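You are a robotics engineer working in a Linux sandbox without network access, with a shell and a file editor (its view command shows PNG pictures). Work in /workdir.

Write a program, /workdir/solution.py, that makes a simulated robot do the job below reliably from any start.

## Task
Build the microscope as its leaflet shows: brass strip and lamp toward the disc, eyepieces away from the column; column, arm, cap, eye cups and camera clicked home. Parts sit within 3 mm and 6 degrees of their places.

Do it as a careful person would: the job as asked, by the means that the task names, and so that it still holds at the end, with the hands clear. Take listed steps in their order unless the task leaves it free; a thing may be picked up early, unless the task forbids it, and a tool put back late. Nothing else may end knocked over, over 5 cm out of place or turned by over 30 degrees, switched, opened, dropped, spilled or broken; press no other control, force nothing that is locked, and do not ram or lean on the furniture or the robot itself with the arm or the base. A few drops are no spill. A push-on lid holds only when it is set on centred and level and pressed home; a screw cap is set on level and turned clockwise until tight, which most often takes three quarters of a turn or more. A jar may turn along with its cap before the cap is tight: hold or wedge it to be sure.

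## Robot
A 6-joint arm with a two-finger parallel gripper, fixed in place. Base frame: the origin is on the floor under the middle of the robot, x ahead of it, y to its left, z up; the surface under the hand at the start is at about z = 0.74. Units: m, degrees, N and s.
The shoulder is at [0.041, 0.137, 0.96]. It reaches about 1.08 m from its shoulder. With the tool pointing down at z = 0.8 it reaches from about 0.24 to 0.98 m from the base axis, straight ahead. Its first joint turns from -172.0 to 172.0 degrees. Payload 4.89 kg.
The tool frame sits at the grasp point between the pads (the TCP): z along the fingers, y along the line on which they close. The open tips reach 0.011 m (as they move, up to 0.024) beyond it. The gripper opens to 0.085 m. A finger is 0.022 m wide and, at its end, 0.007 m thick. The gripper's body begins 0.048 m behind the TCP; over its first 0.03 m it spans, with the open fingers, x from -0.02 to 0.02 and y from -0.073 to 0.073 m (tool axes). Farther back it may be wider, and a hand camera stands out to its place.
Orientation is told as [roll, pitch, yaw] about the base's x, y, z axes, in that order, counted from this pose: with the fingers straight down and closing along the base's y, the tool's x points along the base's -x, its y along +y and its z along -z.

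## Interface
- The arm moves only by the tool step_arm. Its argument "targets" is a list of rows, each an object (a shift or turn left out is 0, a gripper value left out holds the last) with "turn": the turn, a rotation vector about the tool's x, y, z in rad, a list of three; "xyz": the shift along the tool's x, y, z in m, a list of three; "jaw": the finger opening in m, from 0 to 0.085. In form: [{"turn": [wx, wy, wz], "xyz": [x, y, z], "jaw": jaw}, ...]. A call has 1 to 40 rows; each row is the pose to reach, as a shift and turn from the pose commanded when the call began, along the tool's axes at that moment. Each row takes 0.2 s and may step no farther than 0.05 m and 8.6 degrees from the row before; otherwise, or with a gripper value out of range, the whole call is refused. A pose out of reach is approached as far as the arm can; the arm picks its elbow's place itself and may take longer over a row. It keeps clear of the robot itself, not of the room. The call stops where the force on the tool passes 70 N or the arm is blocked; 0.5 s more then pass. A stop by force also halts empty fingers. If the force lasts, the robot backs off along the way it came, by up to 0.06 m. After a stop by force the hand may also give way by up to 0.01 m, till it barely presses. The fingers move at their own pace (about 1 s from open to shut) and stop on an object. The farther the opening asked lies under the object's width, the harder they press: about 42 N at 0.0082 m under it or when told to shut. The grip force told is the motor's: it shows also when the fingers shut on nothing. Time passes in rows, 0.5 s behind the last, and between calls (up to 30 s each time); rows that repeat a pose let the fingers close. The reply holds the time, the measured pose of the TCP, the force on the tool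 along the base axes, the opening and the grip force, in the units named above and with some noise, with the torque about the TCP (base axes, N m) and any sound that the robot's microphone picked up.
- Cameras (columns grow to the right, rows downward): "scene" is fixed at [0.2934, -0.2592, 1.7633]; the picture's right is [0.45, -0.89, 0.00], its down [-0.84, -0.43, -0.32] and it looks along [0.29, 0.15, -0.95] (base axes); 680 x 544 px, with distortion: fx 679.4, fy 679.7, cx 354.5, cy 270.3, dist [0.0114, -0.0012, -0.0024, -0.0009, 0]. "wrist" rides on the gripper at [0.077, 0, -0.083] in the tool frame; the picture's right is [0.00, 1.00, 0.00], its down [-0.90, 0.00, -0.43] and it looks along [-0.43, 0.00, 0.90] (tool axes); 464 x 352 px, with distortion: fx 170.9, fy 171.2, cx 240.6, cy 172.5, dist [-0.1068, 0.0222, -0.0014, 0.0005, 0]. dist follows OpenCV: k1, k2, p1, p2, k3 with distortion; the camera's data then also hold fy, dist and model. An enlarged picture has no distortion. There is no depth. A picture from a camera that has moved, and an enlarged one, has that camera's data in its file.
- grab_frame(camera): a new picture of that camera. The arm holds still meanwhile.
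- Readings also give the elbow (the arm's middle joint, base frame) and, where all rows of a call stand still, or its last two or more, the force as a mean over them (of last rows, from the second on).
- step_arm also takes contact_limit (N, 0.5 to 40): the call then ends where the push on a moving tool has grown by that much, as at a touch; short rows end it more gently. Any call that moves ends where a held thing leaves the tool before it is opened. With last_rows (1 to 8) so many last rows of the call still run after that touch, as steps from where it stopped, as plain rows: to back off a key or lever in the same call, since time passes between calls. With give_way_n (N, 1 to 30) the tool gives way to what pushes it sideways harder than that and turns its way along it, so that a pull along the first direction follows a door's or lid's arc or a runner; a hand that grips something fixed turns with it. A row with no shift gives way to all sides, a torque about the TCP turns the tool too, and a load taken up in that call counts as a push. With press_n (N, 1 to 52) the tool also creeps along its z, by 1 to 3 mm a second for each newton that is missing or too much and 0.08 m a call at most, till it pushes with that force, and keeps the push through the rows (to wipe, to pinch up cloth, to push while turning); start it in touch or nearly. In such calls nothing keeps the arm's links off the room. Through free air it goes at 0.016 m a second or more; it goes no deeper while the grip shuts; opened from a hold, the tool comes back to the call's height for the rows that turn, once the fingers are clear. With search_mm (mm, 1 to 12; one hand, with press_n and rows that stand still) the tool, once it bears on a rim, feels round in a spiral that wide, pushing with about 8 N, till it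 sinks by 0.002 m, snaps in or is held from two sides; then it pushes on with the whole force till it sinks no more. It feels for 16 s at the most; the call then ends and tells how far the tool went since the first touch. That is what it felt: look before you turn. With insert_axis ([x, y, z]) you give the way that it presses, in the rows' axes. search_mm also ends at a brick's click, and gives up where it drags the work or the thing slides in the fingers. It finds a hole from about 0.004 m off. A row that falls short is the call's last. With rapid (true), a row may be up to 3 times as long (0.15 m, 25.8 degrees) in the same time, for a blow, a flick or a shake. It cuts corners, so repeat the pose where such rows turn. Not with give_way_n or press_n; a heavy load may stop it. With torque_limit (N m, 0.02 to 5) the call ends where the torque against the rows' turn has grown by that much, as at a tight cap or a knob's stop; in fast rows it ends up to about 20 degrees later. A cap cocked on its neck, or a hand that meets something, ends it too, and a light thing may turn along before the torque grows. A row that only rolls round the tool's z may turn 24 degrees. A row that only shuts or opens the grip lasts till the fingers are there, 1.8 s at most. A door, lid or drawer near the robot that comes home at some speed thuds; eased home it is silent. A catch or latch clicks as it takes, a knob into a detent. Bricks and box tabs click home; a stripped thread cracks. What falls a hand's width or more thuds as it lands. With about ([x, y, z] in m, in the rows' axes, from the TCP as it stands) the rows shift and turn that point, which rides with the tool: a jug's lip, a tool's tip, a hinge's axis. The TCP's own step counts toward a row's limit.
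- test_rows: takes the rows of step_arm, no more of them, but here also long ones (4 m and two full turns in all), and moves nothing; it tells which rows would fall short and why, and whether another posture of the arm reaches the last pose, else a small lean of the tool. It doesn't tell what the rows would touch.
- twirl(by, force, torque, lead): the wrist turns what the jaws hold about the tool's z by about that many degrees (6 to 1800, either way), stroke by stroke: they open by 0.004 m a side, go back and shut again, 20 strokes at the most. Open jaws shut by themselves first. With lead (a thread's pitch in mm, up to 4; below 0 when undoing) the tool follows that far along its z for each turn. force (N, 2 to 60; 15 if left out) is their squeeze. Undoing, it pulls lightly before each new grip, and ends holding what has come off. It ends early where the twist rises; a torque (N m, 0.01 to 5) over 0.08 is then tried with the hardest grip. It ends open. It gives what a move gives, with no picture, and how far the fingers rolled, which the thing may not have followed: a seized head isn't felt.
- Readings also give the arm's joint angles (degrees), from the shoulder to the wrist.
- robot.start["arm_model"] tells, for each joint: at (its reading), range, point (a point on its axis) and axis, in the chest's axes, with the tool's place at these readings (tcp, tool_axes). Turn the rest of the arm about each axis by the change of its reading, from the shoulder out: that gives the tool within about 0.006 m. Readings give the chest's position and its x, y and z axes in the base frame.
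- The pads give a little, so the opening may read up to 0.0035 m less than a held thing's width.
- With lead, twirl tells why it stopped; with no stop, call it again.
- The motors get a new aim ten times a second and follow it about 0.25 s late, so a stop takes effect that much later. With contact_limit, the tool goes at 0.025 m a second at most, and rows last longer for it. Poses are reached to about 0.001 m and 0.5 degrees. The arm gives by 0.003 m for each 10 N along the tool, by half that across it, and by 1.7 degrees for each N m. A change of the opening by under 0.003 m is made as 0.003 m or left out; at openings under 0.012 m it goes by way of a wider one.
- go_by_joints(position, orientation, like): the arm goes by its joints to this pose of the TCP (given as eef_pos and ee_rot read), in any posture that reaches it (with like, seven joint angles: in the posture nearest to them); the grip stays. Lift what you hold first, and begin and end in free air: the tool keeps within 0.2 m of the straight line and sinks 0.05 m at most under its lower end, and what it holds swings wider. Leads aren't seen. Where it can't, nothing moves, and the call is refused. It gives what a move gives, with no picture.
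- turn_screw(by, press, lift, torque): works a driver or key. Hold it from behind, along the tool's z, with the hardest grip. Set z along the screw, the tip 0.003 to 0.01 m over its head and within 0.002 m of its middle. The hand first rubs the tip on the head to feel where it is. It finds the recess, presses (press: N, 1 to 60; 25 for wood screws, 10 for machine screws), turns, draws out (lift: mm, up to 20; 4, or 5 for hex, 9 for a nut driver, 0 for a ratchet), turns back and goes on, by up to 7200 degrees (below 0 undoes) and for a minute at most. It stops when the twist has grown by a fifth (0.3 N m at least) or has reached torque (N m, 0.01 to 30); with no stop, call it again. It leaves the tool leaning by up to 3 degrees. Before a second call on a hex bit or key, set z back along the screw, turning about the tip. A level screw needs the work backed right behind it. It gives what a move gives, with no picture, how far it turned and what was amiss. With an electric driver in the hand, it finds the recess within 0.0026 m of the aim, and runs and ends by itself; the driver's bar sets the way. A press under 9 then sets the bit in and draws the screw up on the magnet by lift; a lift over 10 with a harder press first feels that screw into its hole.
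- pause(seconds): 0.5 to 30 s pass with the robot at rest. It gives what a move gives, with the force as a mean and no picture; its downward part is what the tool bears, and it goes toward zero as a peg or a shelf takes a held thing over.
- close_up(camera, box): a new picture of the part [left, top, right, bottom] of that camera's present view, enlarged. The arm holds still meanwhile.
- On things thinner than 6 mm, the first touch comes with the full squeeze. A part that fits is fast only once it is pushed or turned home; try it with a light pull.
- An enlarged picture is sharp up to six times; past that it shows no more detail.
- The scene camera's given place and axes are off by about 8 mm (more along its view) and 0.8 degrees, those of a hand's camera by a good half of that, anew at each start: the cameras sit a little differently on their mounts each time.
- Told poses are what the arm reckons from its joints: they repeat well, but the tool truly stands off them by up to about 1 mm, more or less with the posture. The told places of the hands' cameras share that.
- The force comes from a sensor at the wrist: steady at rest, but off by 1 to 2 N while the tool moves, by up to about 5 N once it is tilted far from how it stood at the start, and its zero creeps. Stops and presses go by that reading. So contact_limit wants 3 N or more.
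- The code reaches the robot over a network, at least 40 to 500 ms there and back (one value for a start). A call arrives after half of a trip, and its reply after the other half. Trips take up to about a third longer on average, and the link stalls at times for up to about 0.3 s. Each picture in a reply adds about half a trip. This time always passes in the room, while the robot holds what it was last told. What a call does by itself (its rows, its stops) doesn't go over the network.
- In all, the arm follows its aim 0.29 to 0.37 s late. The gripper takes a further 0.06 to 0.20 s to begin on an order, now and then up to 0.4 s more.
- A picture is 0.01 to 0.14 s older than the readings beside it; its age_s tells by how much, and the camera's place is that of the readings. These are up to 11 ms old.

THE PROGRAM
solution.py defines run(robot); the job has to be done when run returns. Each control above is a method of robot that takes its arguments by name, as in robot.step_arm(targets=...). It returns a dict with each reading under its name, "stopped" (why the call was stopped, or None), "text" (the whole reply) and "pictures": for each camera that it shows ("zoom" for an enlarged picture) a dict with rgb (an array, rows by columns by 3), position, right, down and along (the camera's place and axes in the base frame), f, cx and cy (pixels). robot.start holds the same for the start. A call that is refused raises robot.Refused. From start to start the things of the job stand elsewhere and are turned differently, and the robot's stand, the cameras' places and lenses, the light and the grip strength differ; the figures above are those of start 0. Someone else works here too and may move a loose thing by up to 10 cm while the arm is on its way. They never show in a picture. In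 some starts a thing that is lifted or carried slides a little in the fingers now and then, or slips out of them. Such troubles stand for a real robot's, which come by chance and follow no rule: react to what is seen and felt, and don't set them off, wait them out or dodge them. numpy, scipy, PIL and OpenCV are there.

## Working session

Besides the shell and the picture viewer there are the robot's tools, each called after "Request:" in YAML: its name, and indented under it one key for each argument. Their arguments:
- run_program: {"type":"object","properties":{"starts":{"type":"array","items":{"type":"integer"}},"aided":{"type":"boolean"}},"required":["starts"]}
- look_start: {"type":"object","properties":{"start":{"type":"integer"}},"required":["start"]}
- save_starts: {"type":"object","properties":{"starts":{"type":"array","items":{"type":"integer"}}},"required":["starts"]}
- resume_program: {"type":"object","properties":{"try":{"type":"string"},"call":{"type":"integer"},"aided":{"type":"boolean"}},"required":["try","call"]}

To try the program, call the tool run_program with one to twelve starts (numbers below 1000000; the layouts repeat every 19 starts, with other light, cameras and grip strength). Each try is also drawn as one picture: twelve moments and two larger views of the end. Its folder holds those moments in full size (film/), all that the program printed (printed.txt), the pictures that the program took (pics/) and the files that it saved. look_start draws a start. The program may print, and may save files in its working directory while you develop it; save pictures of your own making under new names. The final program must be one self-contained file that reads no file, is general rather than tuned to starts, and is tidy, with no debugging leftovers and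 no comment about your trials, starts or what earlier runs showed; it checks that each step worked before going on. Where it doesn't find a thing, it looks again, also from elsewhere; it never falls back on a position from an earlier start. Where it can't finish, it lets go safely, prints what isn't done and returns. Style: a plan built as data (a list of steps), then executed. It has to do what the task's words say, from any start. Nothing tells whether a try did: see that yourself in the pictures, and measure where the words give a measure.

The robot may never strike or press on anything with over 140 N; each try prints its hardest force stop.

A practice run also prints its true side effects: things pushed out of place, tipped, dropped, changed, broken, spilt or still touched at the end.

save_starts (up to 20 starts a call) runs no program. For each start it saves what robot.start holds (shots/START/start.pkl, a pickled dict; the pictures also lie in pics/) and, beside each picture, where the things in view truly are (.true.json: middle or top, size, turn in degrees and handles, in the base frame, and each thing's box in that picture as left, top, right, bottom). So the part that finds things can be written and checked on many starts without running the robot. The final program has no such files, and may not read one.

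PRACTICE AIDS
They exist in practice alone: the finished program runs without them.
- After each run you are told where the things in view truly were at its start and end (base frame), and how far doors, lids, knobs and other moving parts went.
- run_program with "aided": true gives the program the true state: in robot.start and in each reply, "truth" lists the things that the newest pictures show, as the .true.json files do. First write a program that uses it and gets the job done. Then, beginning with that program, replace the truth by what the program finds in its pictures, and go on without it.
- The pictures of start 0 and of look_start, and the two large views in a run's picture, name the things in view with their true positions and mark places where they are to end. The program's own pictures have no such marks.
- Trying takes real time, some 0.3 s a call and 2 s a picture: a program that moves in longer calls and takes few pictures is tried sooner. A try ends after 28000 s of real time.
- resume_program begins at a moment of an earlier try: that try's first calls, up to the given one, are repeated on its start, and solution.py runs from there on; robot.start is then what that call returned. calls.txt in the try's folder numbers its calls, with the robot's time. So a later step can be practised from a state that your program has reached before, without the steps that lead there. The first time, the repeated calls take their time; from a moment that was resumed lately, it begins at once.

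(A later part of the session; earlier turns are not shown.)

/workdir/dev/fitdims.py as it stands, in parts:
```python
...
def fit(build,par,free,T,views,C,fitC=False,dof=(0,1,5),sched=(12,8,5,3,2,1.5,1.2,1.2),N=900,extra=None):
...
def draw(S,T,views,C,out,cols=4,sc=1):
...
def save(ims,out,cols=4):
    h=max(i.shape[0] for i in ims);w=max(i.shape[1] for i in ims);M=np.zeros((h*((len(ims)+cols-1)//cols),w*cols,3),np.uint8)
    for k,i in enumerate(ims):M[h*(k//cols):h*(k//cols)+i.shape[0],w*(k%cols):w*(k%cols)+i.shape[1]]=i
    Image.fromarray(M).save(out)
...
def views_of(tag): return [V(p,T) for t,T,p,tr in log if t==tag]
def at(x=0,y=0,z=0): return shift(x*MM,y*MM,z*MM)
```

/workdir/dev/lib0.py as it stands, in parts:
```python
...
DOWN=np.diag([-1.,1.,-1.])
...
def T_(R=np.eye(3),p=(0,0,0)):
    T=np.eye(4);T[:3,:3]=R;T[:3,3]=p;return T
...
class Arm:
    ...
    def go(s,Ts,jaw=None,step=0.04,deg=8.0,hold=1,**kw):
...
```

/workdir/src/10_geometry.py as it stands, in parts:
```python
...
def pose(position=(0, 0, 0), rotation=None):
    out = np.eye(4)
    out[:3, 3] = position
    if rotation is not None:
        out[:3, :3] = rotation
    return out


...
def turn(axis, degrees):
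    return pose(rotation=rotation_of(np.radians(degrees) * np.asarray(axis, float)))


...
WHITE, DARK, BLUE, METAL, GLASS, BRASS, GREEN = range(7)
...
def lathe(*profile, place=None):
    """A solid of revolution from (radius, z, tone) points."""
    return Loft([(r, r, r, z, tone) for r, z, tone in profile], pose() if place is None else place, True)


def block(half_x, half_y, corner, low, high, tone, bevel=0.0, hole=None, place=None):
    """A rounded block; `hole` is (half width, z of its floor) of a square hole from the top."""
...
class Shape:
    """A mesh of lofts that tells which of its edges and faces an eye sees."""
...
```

View /workdir/tmp/a.png

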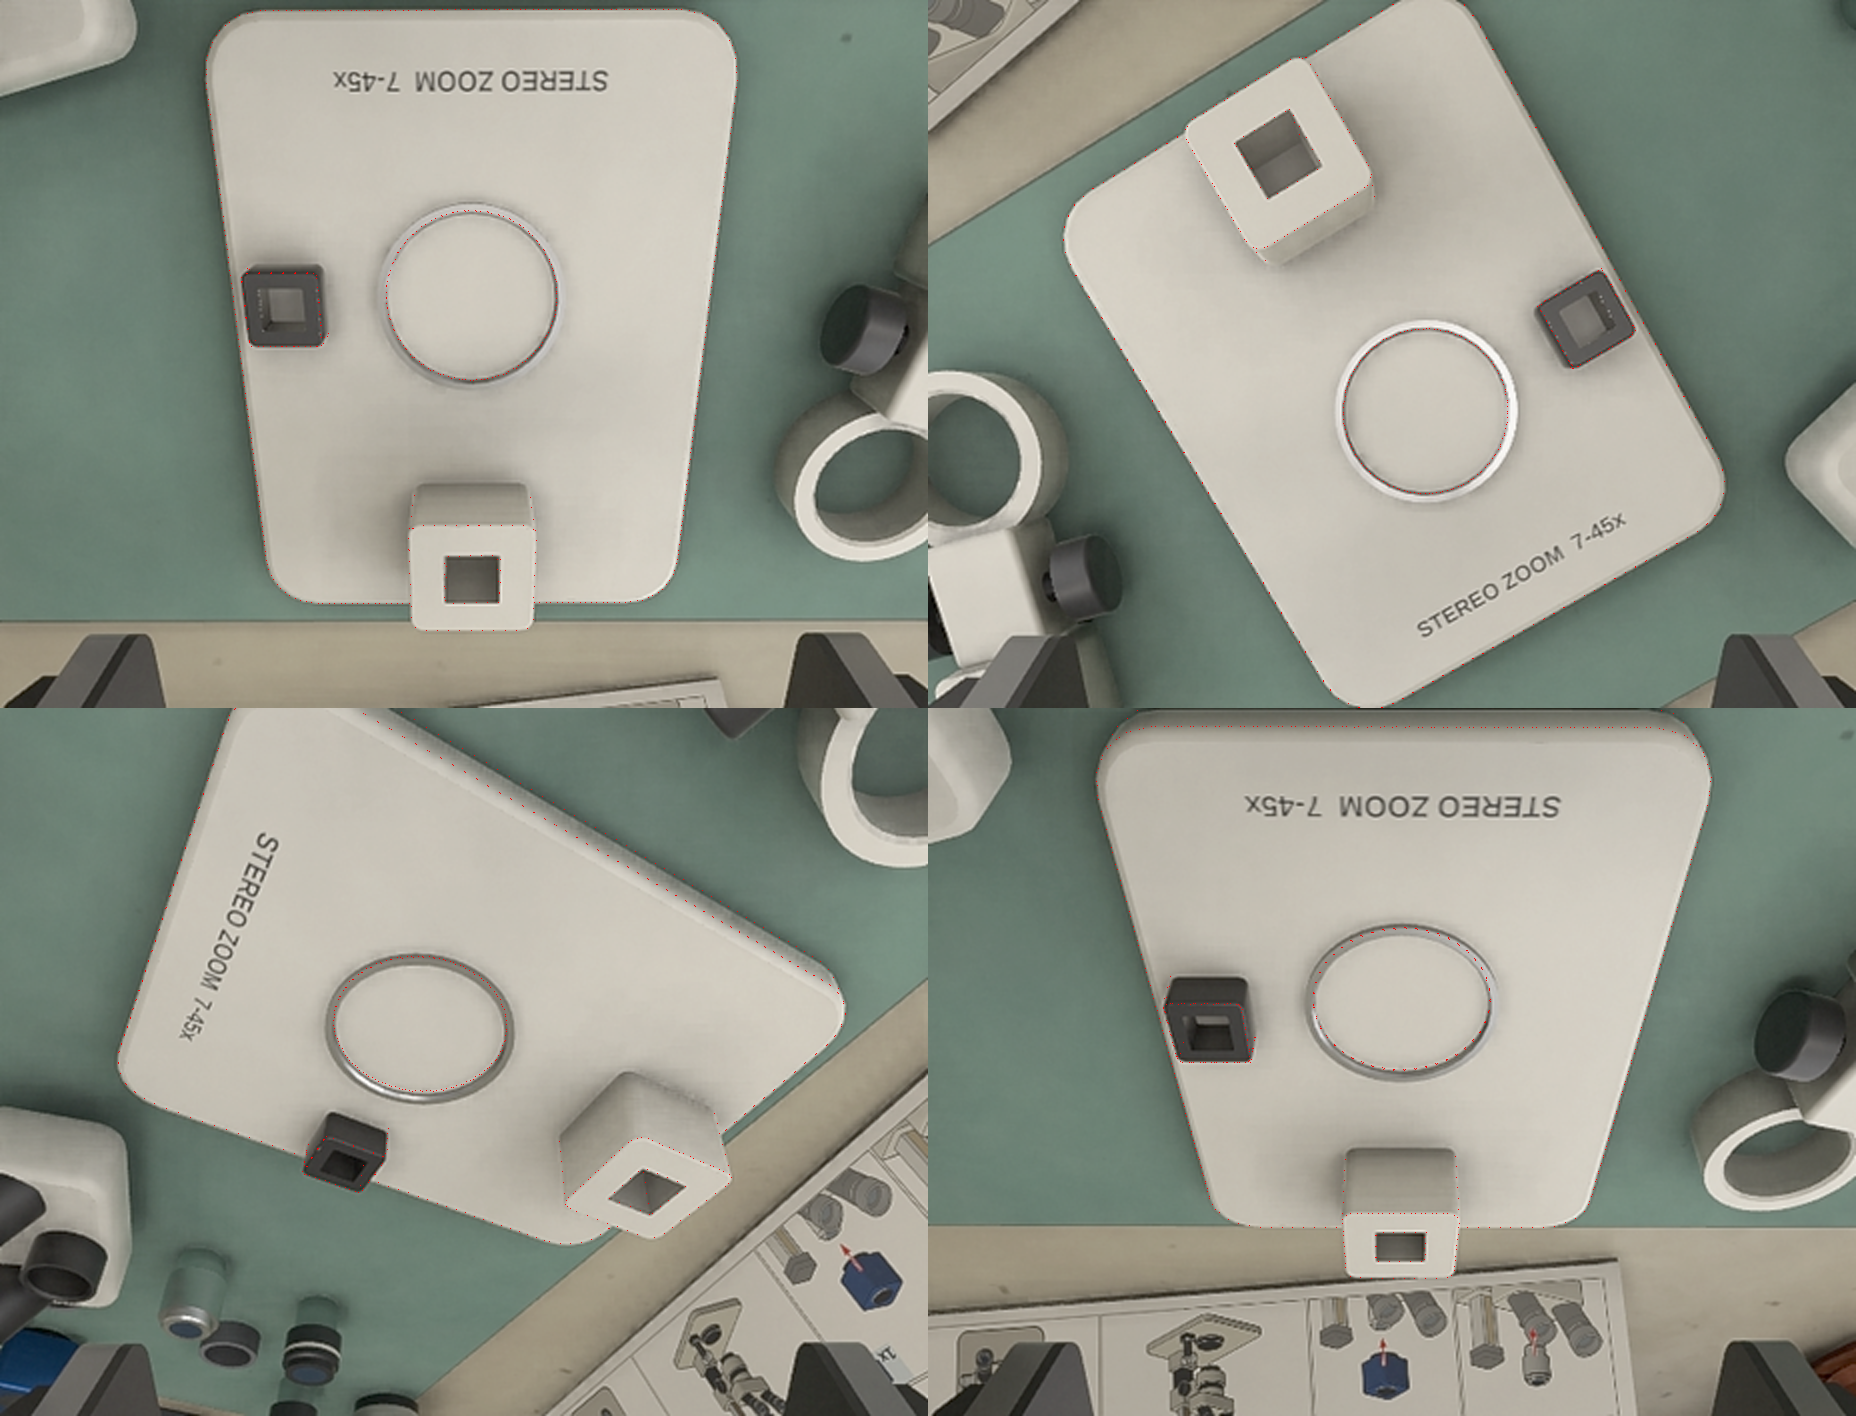

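```bash
cd /workdir && cat > tmp/f1.py <<'EOF'
exec(open('/workdir/dev/fitdims.py').read())
def foot(p):
    return Shape(block(p['hx'],p['hy'],p['cr'],0,p['h'],WHITE,p['bv']),
      block(p['sh'],p['sh'],p['sr'],p['h']-2,p['st'],WHITE,0,(p['hole'],p['h']),at(0,p['sy'])),
      lathe((p['ri'],p['h'],METAL),(p['ro'],p['h'],METAL),(p['ro'],p['rt'],METAL),(p['ri'],p['rt'],METAL),(p['ri'],p['h'],METAL),place=at(0,p['ry'])),
      block(p['lh'],p['lh'],p['lr'],p['h']-1,p['lt'],DARK,0,(p['lo'],p['h']),at(p['lx'],p['ly'])))
par=dict(hx=85,hy=110,cr=20,h=16,bv=2.5,sh=23,sr=5,st=50,hole=10.3,sy=75,ri=30,ro=33,rt=18.5,ry=-20,lh=13,lr=3,lt=30,lo=7,lx=64,ly=-20)
T=pose((0.6564,-0.03,0.748))@turn(Z,-89.92)
vs=views_of('foot');C=np.array([-.86,0,5.3,.92,-.62,1.35,0])*1e-3
free=[k for k in par if k not in('hx','hy')]
par,T,C=fit(foot,par,free,T,vs,C,fitC=6,dof=(0,1,2,5),sched=(1.3,1.2,1,1,.8,.8,.7,.7),N=1800)
print(C*1000)
pickle.dump(C,open('/workdir/tmp/C11.pkl','wb'))
ims=draw(foot(par),T,[vs[i] for i in(0,2,5,6)],C,None,sc=3)
save([i[250:900,300:1100] for i in ims],'/workdir/tmp/a.png',2)

def sleeve(p): return Shape(block(p['a'],p['a'],p['r'],0,p['h'],DARK,0,(p['o'],0)))
def run(name,build,par,T,free=None,dof=(0,1),pre=(8,5,3,2),sched=(3,2.5,2,1.5,1.2,1,1,1),sel=None):
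    vs=views_of(name)
    if sel: vs=[vs[i] for i in sel]
    print(name);_,T,_=fit(build,par,[],T,vs,C,dof=dof,sched=pre)
    par,T,_=fit(build,par,list(par) if free is None else free,T,vs,C,dof=dof,sched=sched)
    return draw(build(par),T,vs,C,None)
ims=[]
P=lambda x,y,z,yaw=0:pose((x,y,z))@turn(Z,yaw)
ims+=run('sleeve',sleeve,dict(a=17,r=3,h=45,o=10.5),P(.698,.377,.74,-14),dof=(0,1,5))
ims+=run('disc',lambda p:Shape(lathe((0,0,DARK),(p['r'],0,DARK),(p['r'],p['h'],DARK),(0,p['h'],DARK))),dict(r=29,h=11),P(.536,.306,.748))
ims+=run('cap',lambda p:Shape(block(p['a'],p['a'],p['r'],0,p['m'],DARK),block(p['a'],p['a'],p['r'],p['m'],p['h'],DARK,p['b'])),dict(a=14,r=3,m=9,h=16,b=1.5),P(.539,.231,.748,152),dof=(0,1,5))
ims+=run('cup',lambda p:Shape(lathe((p['i'],0,DARK),(p['r'],0,DARK),(p['r'],p['h'],DARK),(p['i'],p['h'],DARK),(p['i'],0,DARK))),dict(r=15.5,i=12.8,h=14),P(.651,-.302,.748))
ims+=run('zoom',lambda p:Shape(lathe((0,0,DARK),(p['r0'],0,DARK),(p['r0'],p['z0'],DARK),(p['r1'],p['z0'],WHITE),(p['r1'],p['z1'],WHITE),(p['r2'],p['z1'],DARK),(p['r2'],p['z2'],WHITE),(p['r2'],p['h'],WHITE),(p['c'],p['h'],WHITE),(p['i'],p['h']-p['cd'],WHITE),(p['i'],p['f'],GLASS),(0,p['f'],GLASS))),
   dict(r0=21,z0=8,r1=23,z1=40,r2=27.5,z2=52,h=70,c=17,i=15.5,cd=2,f=52),P(.772,-.344,.748))
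ims+=run('eyepiece',lambda p:Shape(lathe((0,0,METAL),(p['r0'],0,METAL),(p['r0'],p['z0'],DARK),(p['r1'],p['z0'],DARK),(p['r1'],p['z1'],WHITE),(p['r1'],p['z2'],DARK),(p['r1'],p['z3'],DARK),(p['r2'],p['z4'],DARK),(p['r2'],p['h'],DARK),(p['g'],p['h'],GLASS),(0,p['h'],GLASS))),
   dict(r0=11.5,z0=17,r1=14.7,z1=27,z2=29,z3=34,z4=35,r2=12.5,h=42,g=8.5),P(.707,-.341,.748))
ims+=run('adapter',lambda p:Shape(lathe((0,0,METAL),(p['r0'],0,METAL),(p['r0'],p['z0'],METAL),(p['r1'],p['z0'],METAL),(p['r1'],p['z1'],METAL),(p['r2'],p['z1'],METAL),(p['r2'],p['z2'],METAL),(p['r3'],p['h'],METAL),(p['g'],p['h'],GLASS),(0,p['h'],GLASS))),
   dict(r0=11.5,z0=12,r1=14.5,z1=34,r2=12,z2=39.5,r3=11,h=41,g=8),P(.614,-.233,.748))
ims+=run('camera',lambda p:Shape(lathe((0,0,DARK),(p['r0'],0,DARK),(p['r0'],p['z0'],DARK),(0,p['z0'],DARK)),block(p['a'],p['a'],p['r'],p['z0'],p['h'],BLUE,p['b']),lathe((p['g'],p['h'],DARK),(p['g'],p['h']+.2,DARK),(0,p['h']+.2,DARK))),
   dict(r0=16,z0=8,a=20,r=5,h=40,b=1.3,g=12),P(.556,-.365,.748),dof=(0,1,5))
save(ims,'/workdir/tmp/b.png',4)
EOF
time python3 tmp/f1.py
```

```text
rms 0.38 supp 0.76 cr=19.73 h=16.69 bv=2.67 sh=22.86 sr=4.86? st=49.43 hole=10.20 sy=75.35 ri=30.65 ro=33.09 rt=18.38 ry=-19.98 lh=12.67 lr=2.47? lt=29.87 lo=7.34 lx=64.11 ly=-20.02 | pos [656.5 -30.  747.8] -89.95 tilt 0.0
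[-0.67809844  0.10333645  5.52788043  1.59862412 -1.23318911  1.62739694
  0.        ]
sleeve
rms 0.62 supp 0.83  | pos [698.7 377.1 740. ] -14.4 tilt 0.0
rms 0.51 supp 0.79 a=16.92 r=2.81 h=44.97 o=10.45 | pos [698.7 377.1 740. ] -14.33 tilt 0.0
disc
rms 1.05 supp 0.86  | pos [536.6 306.  748. ] 0.0 tilt 0.0
rms 0.44 supp 0.83 r=28.72 h=10.37 | pos [536.9 306.1 748. ] 0.0 tilt 0.0
cap
rms 1.21 supp 0.74  | pos [539.8 231.1 748. ] 151.96 tilt 0.0
rms 0.55 supp 0.74 a=13.87 r=2.67 m=7.39 h=15.85 b=1.79 | pos [539.8 231.  748. ] 152.15 tilt 0.0
cup
rms 1.63 supp 0.63  | pos [ 652.2 -303.   748. ] 0.0 tilt 0.0
rms 0.32 supp 0.79 r=16.55 i=13.39 h=14.08 | pos [ 651.9 -302.   748. ] 0.0 tilt 0.0
zoom
rms 1.48 supp 0.77  | pos [ 773.3 -343.8  748. ] 0.0 tilt 0.0
rms 0.4 supp 0.78 r0=21.34 z0=11.01 r1=23.97 z1=41.73 r2=27.69 z2=53.61 h=69.74 c=16.16 i=16.39 cd=0.85? f=53.52 | pos [ 772.9 -343.7  748. ] 0.0 tilt 0.0
eyepiece
rms 1.76 supp 0.64  | pos [ 708.3 -341.1  748. ] 0.0 tilt 0.0
rms 0.44 supp 0.8 r0=11.58 z0=20.10 r1=15.31 z1=30.89 z2=30.89 z3=33.07 z4=35.18 r2=13.07 h=41.89 g=8.98 | pos [ 707.8 -341.   748. ] 0.0 tilt 0.0
adapter
rms 0.89 supp 0.78  | pos [ 614.8 -232.9  748. ] 0.0 tilt 0.0
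rms 0.31 supp 0.83 r0=10.87 z0=13.78 r1=14.62 z1=35.85 r2=12.05 z2=39.80 r3=11.10 h=40.90 g=7.96 | pos [ 614.9 -232.9  748. ] 0.0 tilt 0.0
camera
rms 0.71 supp 0.74  | pos [ 556.9 -364.8  748. ] 0.11 tilt 0.0
rms 0.58 supp 0.79 r0=16.16 z0=6.35 a=19.77 r=5.36 h=40.07 b=0.02 g=11.98 | pos [ 556.9 -364.8  748. ] 0.04 tilt 0.0
real	0m6.614s
user	0m7.880s
sys	0m0.208s
```

View /workdir/tmp/b.png

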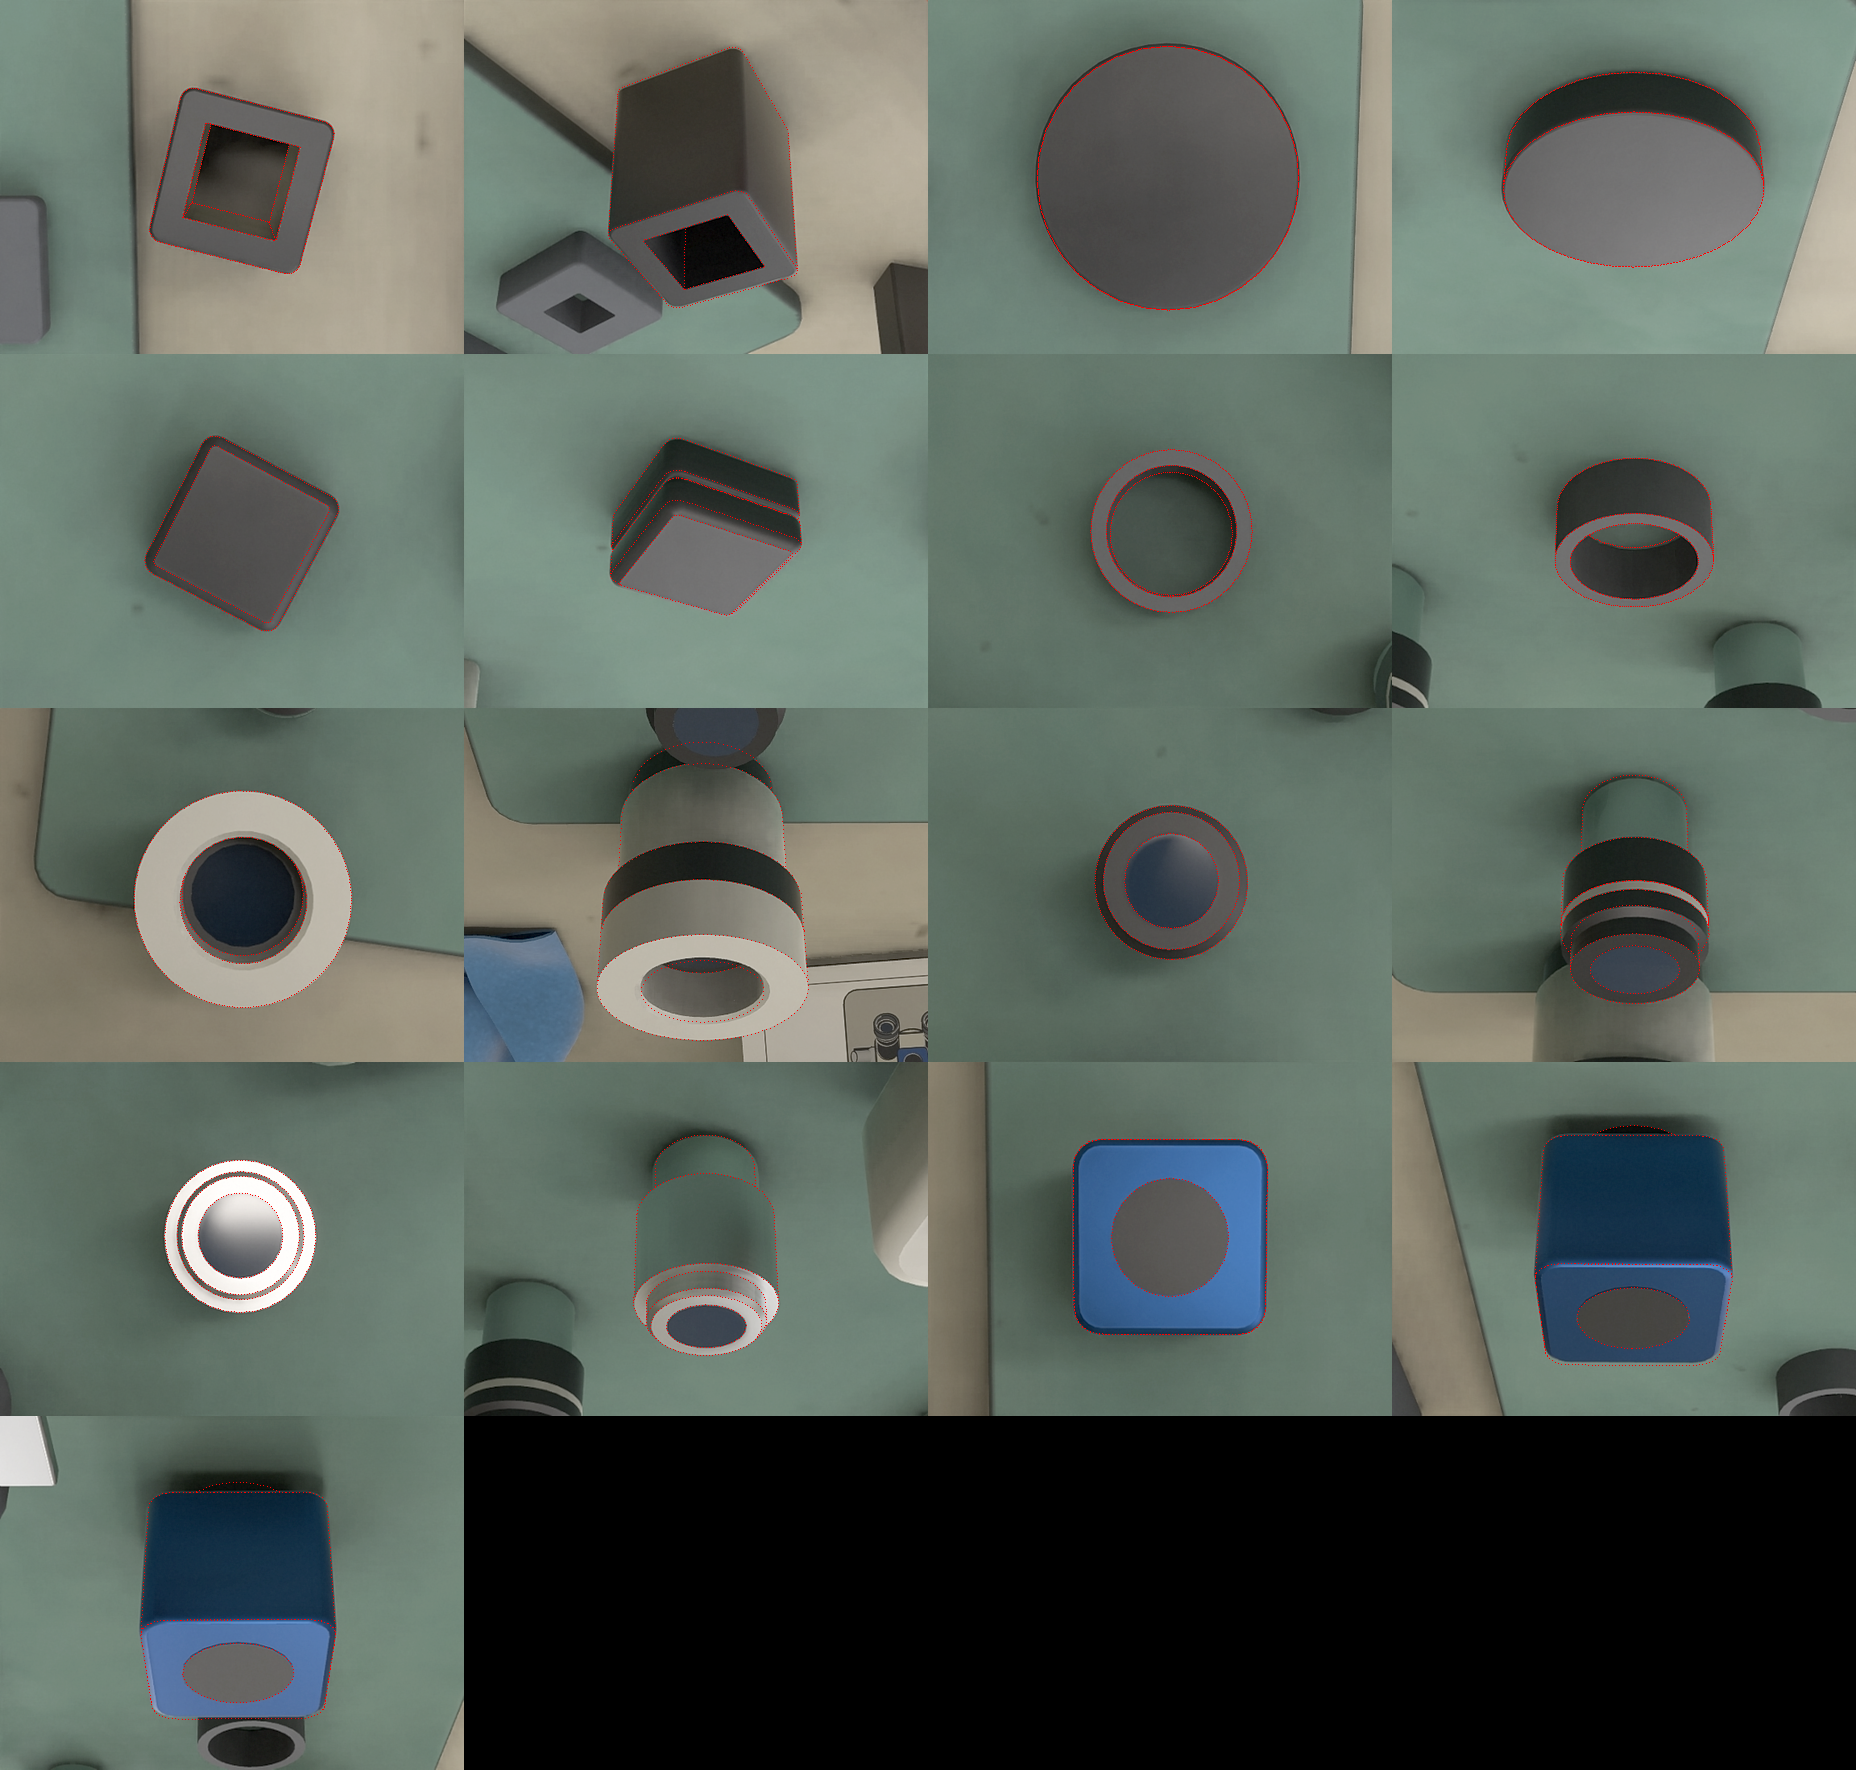

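```bash
cd /workdir && cat > tmp/f2.py <<'EOF'
exec(open('/workdir/dev/fitdims.py').read())
C=pickle.load(open('/workdir/tmp/C11.pkl','rb'))
def run(name,build,par,T,free=None,dof=(0,1),pre=(8,5,3,2),sched=(3,2.5,2,1.5,1.2,1,1,1),sel=None):
    vs=views_of(name)
    if sel: vs=[vs[i] for i in sel]
    print(name)
    if pre:_,T,_=fit(build,par,[],T,vs,C,dof=dof,sched=pre)
    par,T,_=fit(build,par,list(par) if free is None else free,T,vs,C,dof=dof,sched=sched)
    return draw(build(par),T,vs,C,None)
ims=[]
P=lambda x,y,z,yaw=0:pose((x,y,z))@turn(Z,yaw)
def arm(p):
    knob=lambda s:lathe((p['ks'],p['mx'],DARK),(p['ks'],p['k0'],DARK),(p['kr'],p['k0'],DARK),(p['kr'],p['k1'],DARK),(0,p['k1'],DARK),place=at(0,p['ky'],p['kz'])@turn(Y,90*s))
    return Shape(block(p['a'],p['a'],p['r'],0,p['h'],WHITE,0,(p['o'],0)),
      block(p['mx'],p['my'],p['mr'],p['m0'],p['m1'],WHITE,p['mb'],place=at(0,p['mc'])),
      lathe((p['ri'],0,WHITE),(p['ro'],0,WHITE),(p['ro'],p['rh'],WHITE),(p['rc'],p['rh'],WHITE),(p['ri'],p['rh']-p['rd'],WHITE),(p['ri'],0,WHITE),place=at(0,p['ry'])),knob(1),knob(-1))
ims+=run('arm',arm,dict(a=21,r=4.5,h=42,o=10.4,mx=16,my=22,mr=4,m0=2,m1=32,mb=1.5,mc=-43,ri=24.6,ro=33,rh=22,rc=26.5,rd=2,ry=-95,ks=6,k0=25,k1=39,kr=15,ky=-43,kz=18),P(.6665,.136,.748,75)@at(0,53.5),dof=(0,1,5),sched=(4,3,2.5,2,1.5,1.2,1,1,1))
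def head(p):
    tube=lambda s:lathe((p['to'],-40,DARK),(p['to'],0,DARK),(p['tc'],0,DARK),(p['ti'],-1.2,DARK),(p['ti'],-40,DARK),place=at(s*p['tx'],p['ty'],p['tz'])@turn(X,p['ta']))
    return Shape(lathe((0,0,METAL),(p['sr'],0,METAL),(p['sr'],p['b0'],METAL)),block(p['a'],p['b'],p['r'],p['b0'],p['b1'],WHITE,p['bv'],place=at(0,p['by'])),tube(1),tube(-1),
       lathe((p['po'],p['b1'],DARK),(p['po'],p['ph'],DARK),(p['pc'],p['ph'],DARK),(p['pi'],p['ph']-1.2,DARK),(p['pi'],p['b1'],DARK),place=at(0,p['py'])))
ims+=run('head',head,dict(sr=16,b0=14,b1=44,a=48,b=26,r=11,bv=3,by=0,to=14.5,tc=13,ti=12,tx=31,ty=-27,tz=73,ta=28,po=14,pc=12.5,pi=11.4,ph=60,py=12),P(.5385,-.184,.748,-76)@at(0,7),dof=(0,1,5),pre=None,sched=(7,6,5,4,3,2.5,2,1.5,1.2,1,1,1),free=['b0','b1','a','b','r','to','tx','ty','tz','ta','po','ph','py','ti','pi'])
def lamp(p):
    return Shape(block(p['a'],p['a'],p['r'],0,52,DARK),lathe((0,p['z0'],METAL),(p['r0'],p['z0'],METAL),(p['r0'],p['z1'],METAL),(p['r1'],p['z2'],METAL),(p['r1'],p['z3'],METAL),(p['g'],p['z3'],BRASS),(0,p['z3'],BRASS),place=at(0,0,p['h'])@turn(Y,-90-p['t'])))
ims+=run('lamp',lamp,dict(a=7,r=1.2,z0=-14,r0=9,z1=8,z2=14,z3=18,r1=12,g=10,h=56,t=25),P(.7895,.381,.74,-56)@at(1),dof=(0,1,5),pre=(10,8,6,4),sched=(8,6,5,4,3,2.5,2,1.5,1.2,1,1,1),sel=(0,1,2,3))
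def column(p):
    return Shape(block(p['a'],p['a'],p['r'],0,p['h'],METAL),block(p['sw'],.1,0,p['s0'],p['s1'],BRASS,place=at(0,-p['a'])),block(p['ha'],p['ha'],p['hr'],0,p['hh'],DARK,0,(p['ho'],0)),block(p['la'],p['la'],p['lr'],0,p['lh'],DARK,0,(p['lo'],0),place=at(p['lx'],p['ly'])))
ims+=run('column',column,dict(a=10,r=1.1,h=190,sw=5,s0=40,s1=175,ha=22,hr=4,hh=26,ho=11,la=19,lr=4,lh=14,lo=8,lx=-70,ly=-5),P(.7315,.24,.748,-90),dof=(0,1,5),pre=None,sched=(4,3,2,1.5,1.2,1,1,1))
save(ims,'/workdir/tmp/b.png',4)
EOF
time python3 tmp/f2.py
```

```text
arm
rms 1.45 supp 0.74  | pos [615.7 149.8 748. ] 75.36 tilt 0.0
rms 0.43 supp 0.83 a=21.94 r=4.62? h=41.96 o=10.24 mx=16.95 my=22.35 mr=2.83? m0=2.07? m1=32.25 mb=0.01 mc=-44.50 ri=24.34 ro=32.22 rh=24.36 rc=24.09 rd=0.58? ry=-95.06 ks=5.64 k0=24.87 k1=38.23 kr=14.60 ky=-40.97 kz=18.32 | pos [615.6 149.9 748. ] 75.0 tilt 0.0
head
rms 0.61 supp 0.74 b0=13.92 b1=47.21 a=47.70 b=27.88 r=11.80 to=14.51 tx=31.10 ty=-25.09 tz=72.96 ta=30.16 po=12.67 ph=63.07 py=12.19 ti=12.58 pi=14.59 | pos [ 542.8 -182.9  748. ] -75.65 tilt 0.0
lamp
rms 2.08 supp 0.87  | pos [791.1 379.5 740. ] -55.44 tilt 0.0
rms 0.69 supp 0.79 a=6.83 r=0.16 z0=-13.59 r0=8.76 z1=7.82 z2=14.12 z3=18.29 r1=11.98 g=11.83 h=55.82 t=29.59 | pos [791.7 378.8 740. ] -55.65 tilt 0.0
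column
rms 0.34 supp 0.83 a=9.76 r=0.42? h=189.68 sw=4.96 s0=38.95? s1=177.60? ha=21.88 hr=3.12? hh=25.16? ho=10.47 la=17.86 lr=3.03? lh=11.15? lo=7.46 lx=-70.12 ly=-9.73? | pos [731.5 239.9 748. ] -89.72 tilt 0.0
real	0m5.619s
user	0m8.336s
sys	0m0.192s
```

View /workdir/tmp/b.png

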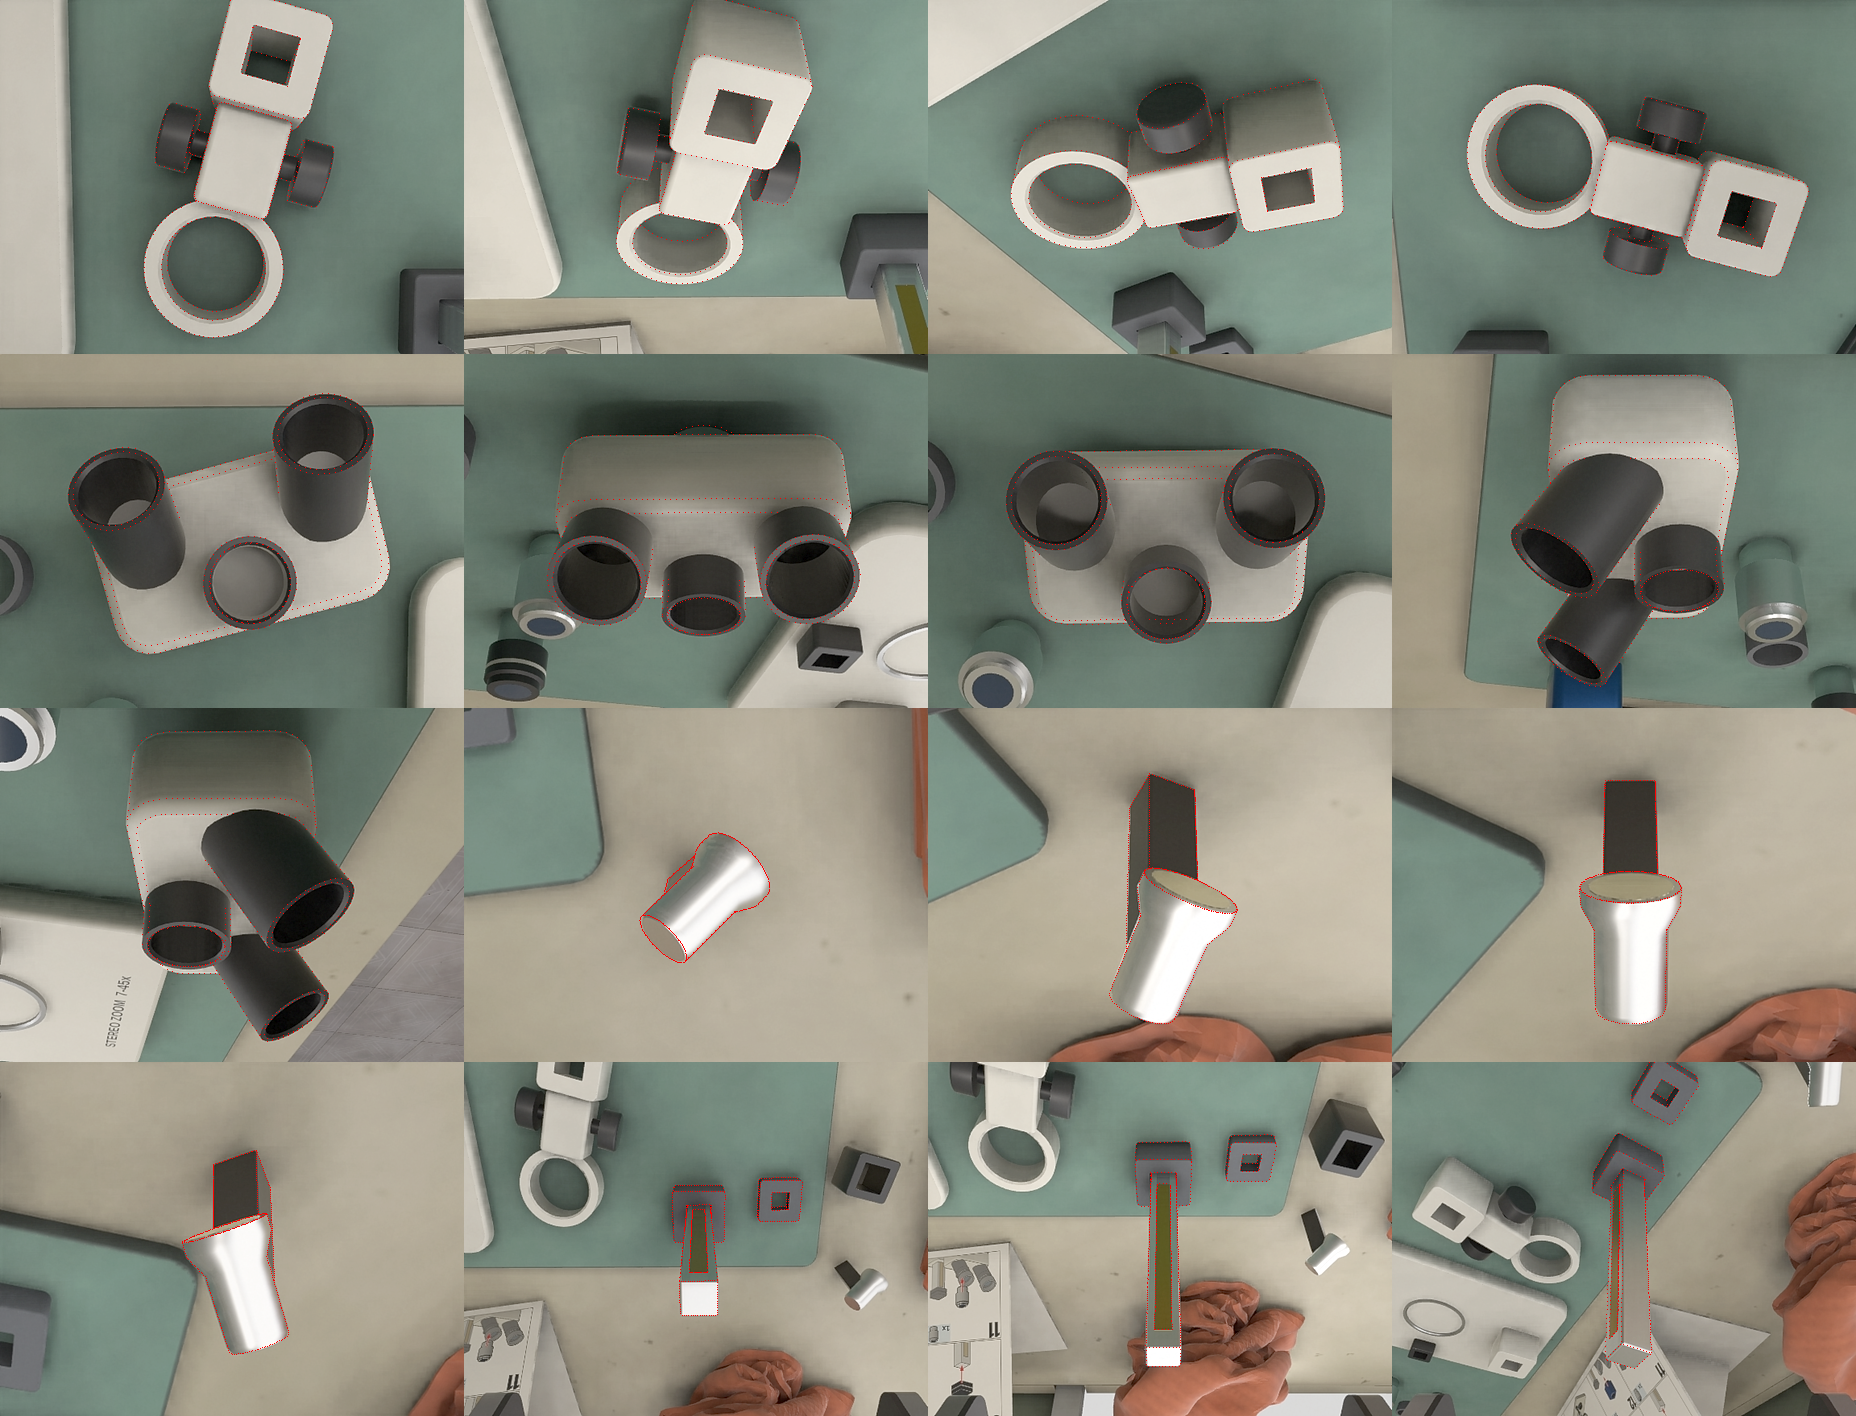

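```bash
cd /workdir && cat dev/lib0.py > solution.py; cat >> solution.py <<'EOF'
def run(robot):
    a=Arm(robot)
    T=T_(DOWN,[0.6,0.0,1.05])
    def e(tag,T=T): print(tag,a.r['time'],np.round((a.T-T)[:3,3]*1000,1),np.degrees(Rot.from_matrix(a.T[:3,:3]@T[:3,:3].T).as_rotvec()).round(1),a.r['force'])
    a.go(T);e('go')
    for k in range(2): a.r=robot.step_arm(targets=[{}]*2);e('zero')
    a.r=robot.pause(seconds=1);e('pause')
    for k in range(3): a.go(T);e('corr')
    for k in range(8): a.r=robot.step_arm(targets=[{'xyz':[0,0.0003,0]}]*2);e('y+.3')
    for k in range(8): a.r=robot.step_arm(targets=[{'xyz':[0,-0.0003,0]}]*2);e('y-.3')
    for k in range(5): a.r=robot.step_arm(targets=[{'xyz':[0.0003,0,0]}]*2);e('x-.3')
    for k in range(5): a.r=robot.step_arm(targets=[{'xyz':[-0.0003,0,0]}]*2);e('x+.3')
    for k in range(4): a.r=robot.step_arm(targets=[{'xyz':[0,0,0.002]}]*2);e('z-2')
    for k in range(3): a.r=robot.step_arm(targets=[{'xyz':[0,0,0.003*i] } for i in range(1,6)],contact_limit=5);e('z-15')
    for k in range(3): a.r=robot.step_arm(targets=[{'xyz':[0,0,-0.003*i] } for i in range(1,6)]);e('z+15')
    for k in range(4): a.r=robot.step_arm(targets=[{'turn':[0,0,0.0035]}]*2);e('rz.2')
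    for k in range(4): a.r=robot.step_arm(targets=[{'turn':[0,0.0035,0]}]*2);e('ry.2')
EOF
```

```text
(no output)
```

Request:
run_program:
  starts: [3]

```text
start 3: the program ran to its end; ended at 67 s after 51 calls; force stops 0; side effects: none; picture: runs/006_start3/film.png
truly, at the start (base frame, m): microscope foot middle [0.556, -0.13, 0.773], turned -90.0 degrees; black stage disc middle [0.478, 0.219, 0.753], turned 50.0 degrees; spot lamp middle [0.663, 0.241, 0.783], turned -114.0 degrees; black spacer sleeve middle [0.373, 0.165, 0.767], turned -142.0 degrees; zoom body middle [0.412, -0.285, 0.783], turned 84.0 degrees; binocular head middle [0.492, -0.295, 0.788], turned -90.0 degrees; eyepiece middle [0.467, -0.392, 0.769], turned 119.0 degrees; eyepiece middle [0.59, -0.484, 0.769], turned -169.0 degrees; silver camera adapter middle [0.568, -0.331, 0.768], turned 174.0 degrees; square column middle [0.631, 0.14, 0.843], turned -90.0 degrees; focus arm middle [0.544, 0.04, 0.769], turned -90.0 degrees; column cap middle [0.456, 0.13, 0.756], turned -90.0 degrees; grey eye cup middle [0.65, -0.325, 0.755], turned 39.0 degrees; grey eye cup middle [0.546, -0.401, 0.755], turned 69.0 degrees; blue camera middle [0.456, -0.465, 0.768], turned -90.0 degrees; green work board middle [0.536, -0.13, 0.757], turned -90.0 degrees
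truly, at the end (base frame, m): microscope foot middle [0.556, -0.13, 0.773], turned -90.0 degrees; black stage disc middle [0.478, 0.219, 0.753], turned 50.0 degrees; spot lamp middle [0.663, 0.241, 0.783], turned -114.0 degrees; black spacer sleeve middle [0.373, 0.165, 0.767], turned -142.0 degrees; zoom body middle [0.412, -0.285, 0.783], turned 84.0 degrees; binocular head middle [0.492, -0.295, 0.788], turned -90.0 degrees; eyepiece middle [0.467, -0.392, 0.769], turned 119.0 degrees; eyepiece middle [0.59, -0.484, 0.769], turned -169.0 degrees; silver camera adapter middle [0.568, -0.331, 0.768], turned 174.0 degrees; square column middle [0.631, 0.14, 0.843], turned -90.0 degrees; focus arm middle [0.544, 0.04, 0.769], turned -90.0 degrees; column cap middle [0.456, 0.13, 0.756], turned -90.0 degrees; grey eye cup middle [0.65, -0.325, 0.755], turned 39.0 degrees; grey eye cup middle [0.546, -0.401, 0.755], turned 69.0 degrees; blue camera middle [0.456, -0.465, 0.768], turned -90.0 degrees; green work board middle [0.536, -0.13, 0.757], turned -90.0 degrees
 0. ] [0. 0. 0.] [-0.2, -0.4, -0.3]
y+.3 12.9 [-0.4  0.3  0. ] [0. 0. 0.] [-0.3, -0.5, -0.3]
y+.3 14.1 [-0.4  0.3  0. ] [0. 0. 0.] [-0.4, -0.4, -0.2]
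y+.3 15.2 [-0.4  0.3  0. ] [0. 0. 0.] [-0.3, -0.4, -0.3]
y+.3 16.5 [-0.2  1.4  0. ] [0. 0. 0.] [-0.2, -0.5, -0.3]
y+.3 17.7 [-0.2  1.4  0. ] [0. 0. 0.] [-0.2, -0.3, -0.5]
y+.3 18.9 [-0.2  1.4  0. ] [0. 0. 0.] [0.0, -0.4, -0.2]
y+.3 20.1 [-0.2  1.4  0. ] [0. 0. 0.] [-0.2, -0.3, -0.5]
y-.3 21.3 [-0.2  1.4  0. ] [0. 0. 0.] [-0.1, -0.5, -0.6]
y-.3 22.5 [-0.2  1.4  0. ] [0. 0. 0.] [-0.2, -0.4, -0.3]
y-.3 23.6 [-0.2  1.4  0. ] [0. 0. 0.] [-0.1, -0.6, -0.4]
y-.3 24.8 [-0.2  1.4  0. ] [0. 0. 0.] [-0.2, -0.4, -0.6]
y-.3 26.0 [-0.2  0.4  0.2] [0. 0. 0.] [0.1, -0.1, -0.1]
y-.3 27.2 [-0.2  0.4  0.1] [0. 0. 0.] [0.2, 0.0, 0.0]
y-.3 28.4 [-0.2  0.4  0.1] [0. 0. 0.] [0.0, -0.1, 0.0]
y-.3 29.6 [-0.7 -0.7  0.1] [0. 0. 0.] [0.2, 0.0, -0.1]
x-.3 30.8 [-0.7 -0.6  0.1] [0. 0. 0.] [0.0, 0.2, 0.0]
x-.3 32.0 [-0.7 -0.6  0.1] [0. 0. 0.] [0.0, 0.1, 0.0]
x-.3 33.1 [-1.7 -0.3  0. ] [0. 0. 0.] [0.0, -0.3, -0.3]
x-.3 34.3 [-1.6 -0.3  0. ] [0. 0. 0.] [0.0, -0.3, -0.2]
x-.3 35.5 [-1.6 -0.3  0. ] [0. 0. 0.] [0.1, -0.3, -0.4]
x+.3 36.7 [-1.6 -0.3  0. ] [0. 0. 0.] [-0.1, -0.3, -0.3]
x+.3 37.9 [-1.6 -0.3  0. ] [0. 0. 0.] [0.3, -0.3, -0.1]
x+.3 39.1 [-0.8 -0.6  0. ] [0. 0. 0.] [0.1, -0.3, -0.4]
x+.3 40.3 [-0.8 -0.6  0. ] [0. 0. 0.] [0.0, -0.2, -0.2]
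x+.3 41.5 [-0.8 -0.6  0. ] [0. 0. 0.] [0.2, -0.1, 0.1]
z-2 42.7 [-0.5 -0.4 -2.2] [0. 0. 0.] [0.0, -0.2, -0.2]
z-2 43.9 [-0.7 -0.4 -4.1] [0. 0. 0.] [0.0, -0.2, 0.3]
z-2 45.0 [-0.8 -0.5 -6.1] [0. 0. 0.] [-0.1, 0.0, 0.1]
z-2 46.2 [-0.7 -0.6 -8. ] [0. 0. 0.] [-0.1, -0.1, 0.0]
z-15 48.0 [ -0.7  -0.6 -22.6] [0. 0. 0.] [0.2, -0.2, -0.7]
z-15 49.8 [ -0.4  -0.4 -37.8] [0. 0. 0.] [-0.5, -0.6, 0.3]
z-15 51.6 [ -0.5  -0.5 -53.1] [0. 0. 0.] [-0.3, -0.1, 0.3]
z+15 53.4 [ -0.3  -0.6 -38.2] [0. 0. 0.] [0.0, -0.5, -0.6]
z+15 55.2 [ -0.5  -0.5 -23.2] [0. 0. 0.] [-0.5, -0.5, -0.9]
z+15 57.0 [-0.3 -0.5 -7.9] [0. 0. 0.] [-0.1, -0.2, -0.2]
rz.2 58.2 [-0.2 -0.6 -7.9] [0. 0. 0.] [0.2, -0.3, -0.4]
rz.2 59.3 [-0.2 -0.6 -7.9] [ 0.   0.  -0.5] [0.0, -0.6, -0.6]
rz.2 60.5 [-0.2 -0.6 -7.9] [ 0.   0.  -0.5] [-0.3, -0.5, -0.4]
rz.2 61.7 [-0.2 -0.5 -7.9] [ 0.   0.  -0.9] [-0.4, -0.3, -0.5]
ry.2 62.9 [-0.2 -0.5 -7.9] [ 0.  0. -1.] [-0.3, -0.3, -0.6]
ry.2 64.1 [-0.1 -0.5 -7.9] [ 0.1  0.5 -0.9] [-0.1, -0.1, -0.4]
ry.2 65.3 [-0.1 -0.5 -7.9] [ 0.1  0.5 -0.9] [0.0, -0.2, -0.6]
ry.2 66.5 [-0.1 -0.6 -7.9] [ 0.1  0.5 -0.9] [-0.2, 0.0, -0.4]
```

```bash
cd /workdir && head -9 runs/006_start3/printed.txt; cat > tmp/g.py <<'EOF'
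import pickle,numpy as np,cv2
from PIL import Image
ims=[]
for s in range(19):
    d=pickle.load(open(f'shots/{s}/start.pkl','rb'))
    ims.append(cv2.resize(d['pictures']['wrist']['rgb'],None,fx=.8,fy=.8,interpolation=cv2.INTER_AREA))
ims.append(ims[0]*0)
Image.fromarray(np.vstack([np.hstack(ims[i:i+5]) for i in range(0,20,5)])).save('tmp/a.png')
EOF
python3 tmp/g.py
```

```text
go 2.9 [-0.5  0.3  0.1] [-0.1  0.1  0. ] [-0.2, -0.8, -0.7]
zero 4.1 [-0.4  0.4  0.1] [0. 0. 0.] [-0.1, -0.6, -0.6]
zero 5.3 [-0.4  0.4  0.1] [0. 0. 0.] [-0.1, -0.8, -0.5]
pause 7.0 [-0.4  0.4  0.1] [0. 0. 0.] [-0.1, -0.7, -0.6]
corr 8.1 [ 0.3 -0.  -0.1] [0. 0. 0.] [-0.3, -0.6, -0.6]
corr 9.3 [ 0.3 -0.  -0.1] [0. 0. 0.] [-0.5, -0.6, -0.6]
corr 10.5 [-0.8 -0.8  0.1] [0. 0. 0.] [0.0, -0.3, -0.5]
y+.3 11.7 [-0.4  0.3  0. ] [0. 0. 0.] [-0.2, -0.4, -0.3]
y+.3 12.9 [-0.4  0.3  0. ] [0. 0. 0.] [-0.3, -0.5, -0.3]
```

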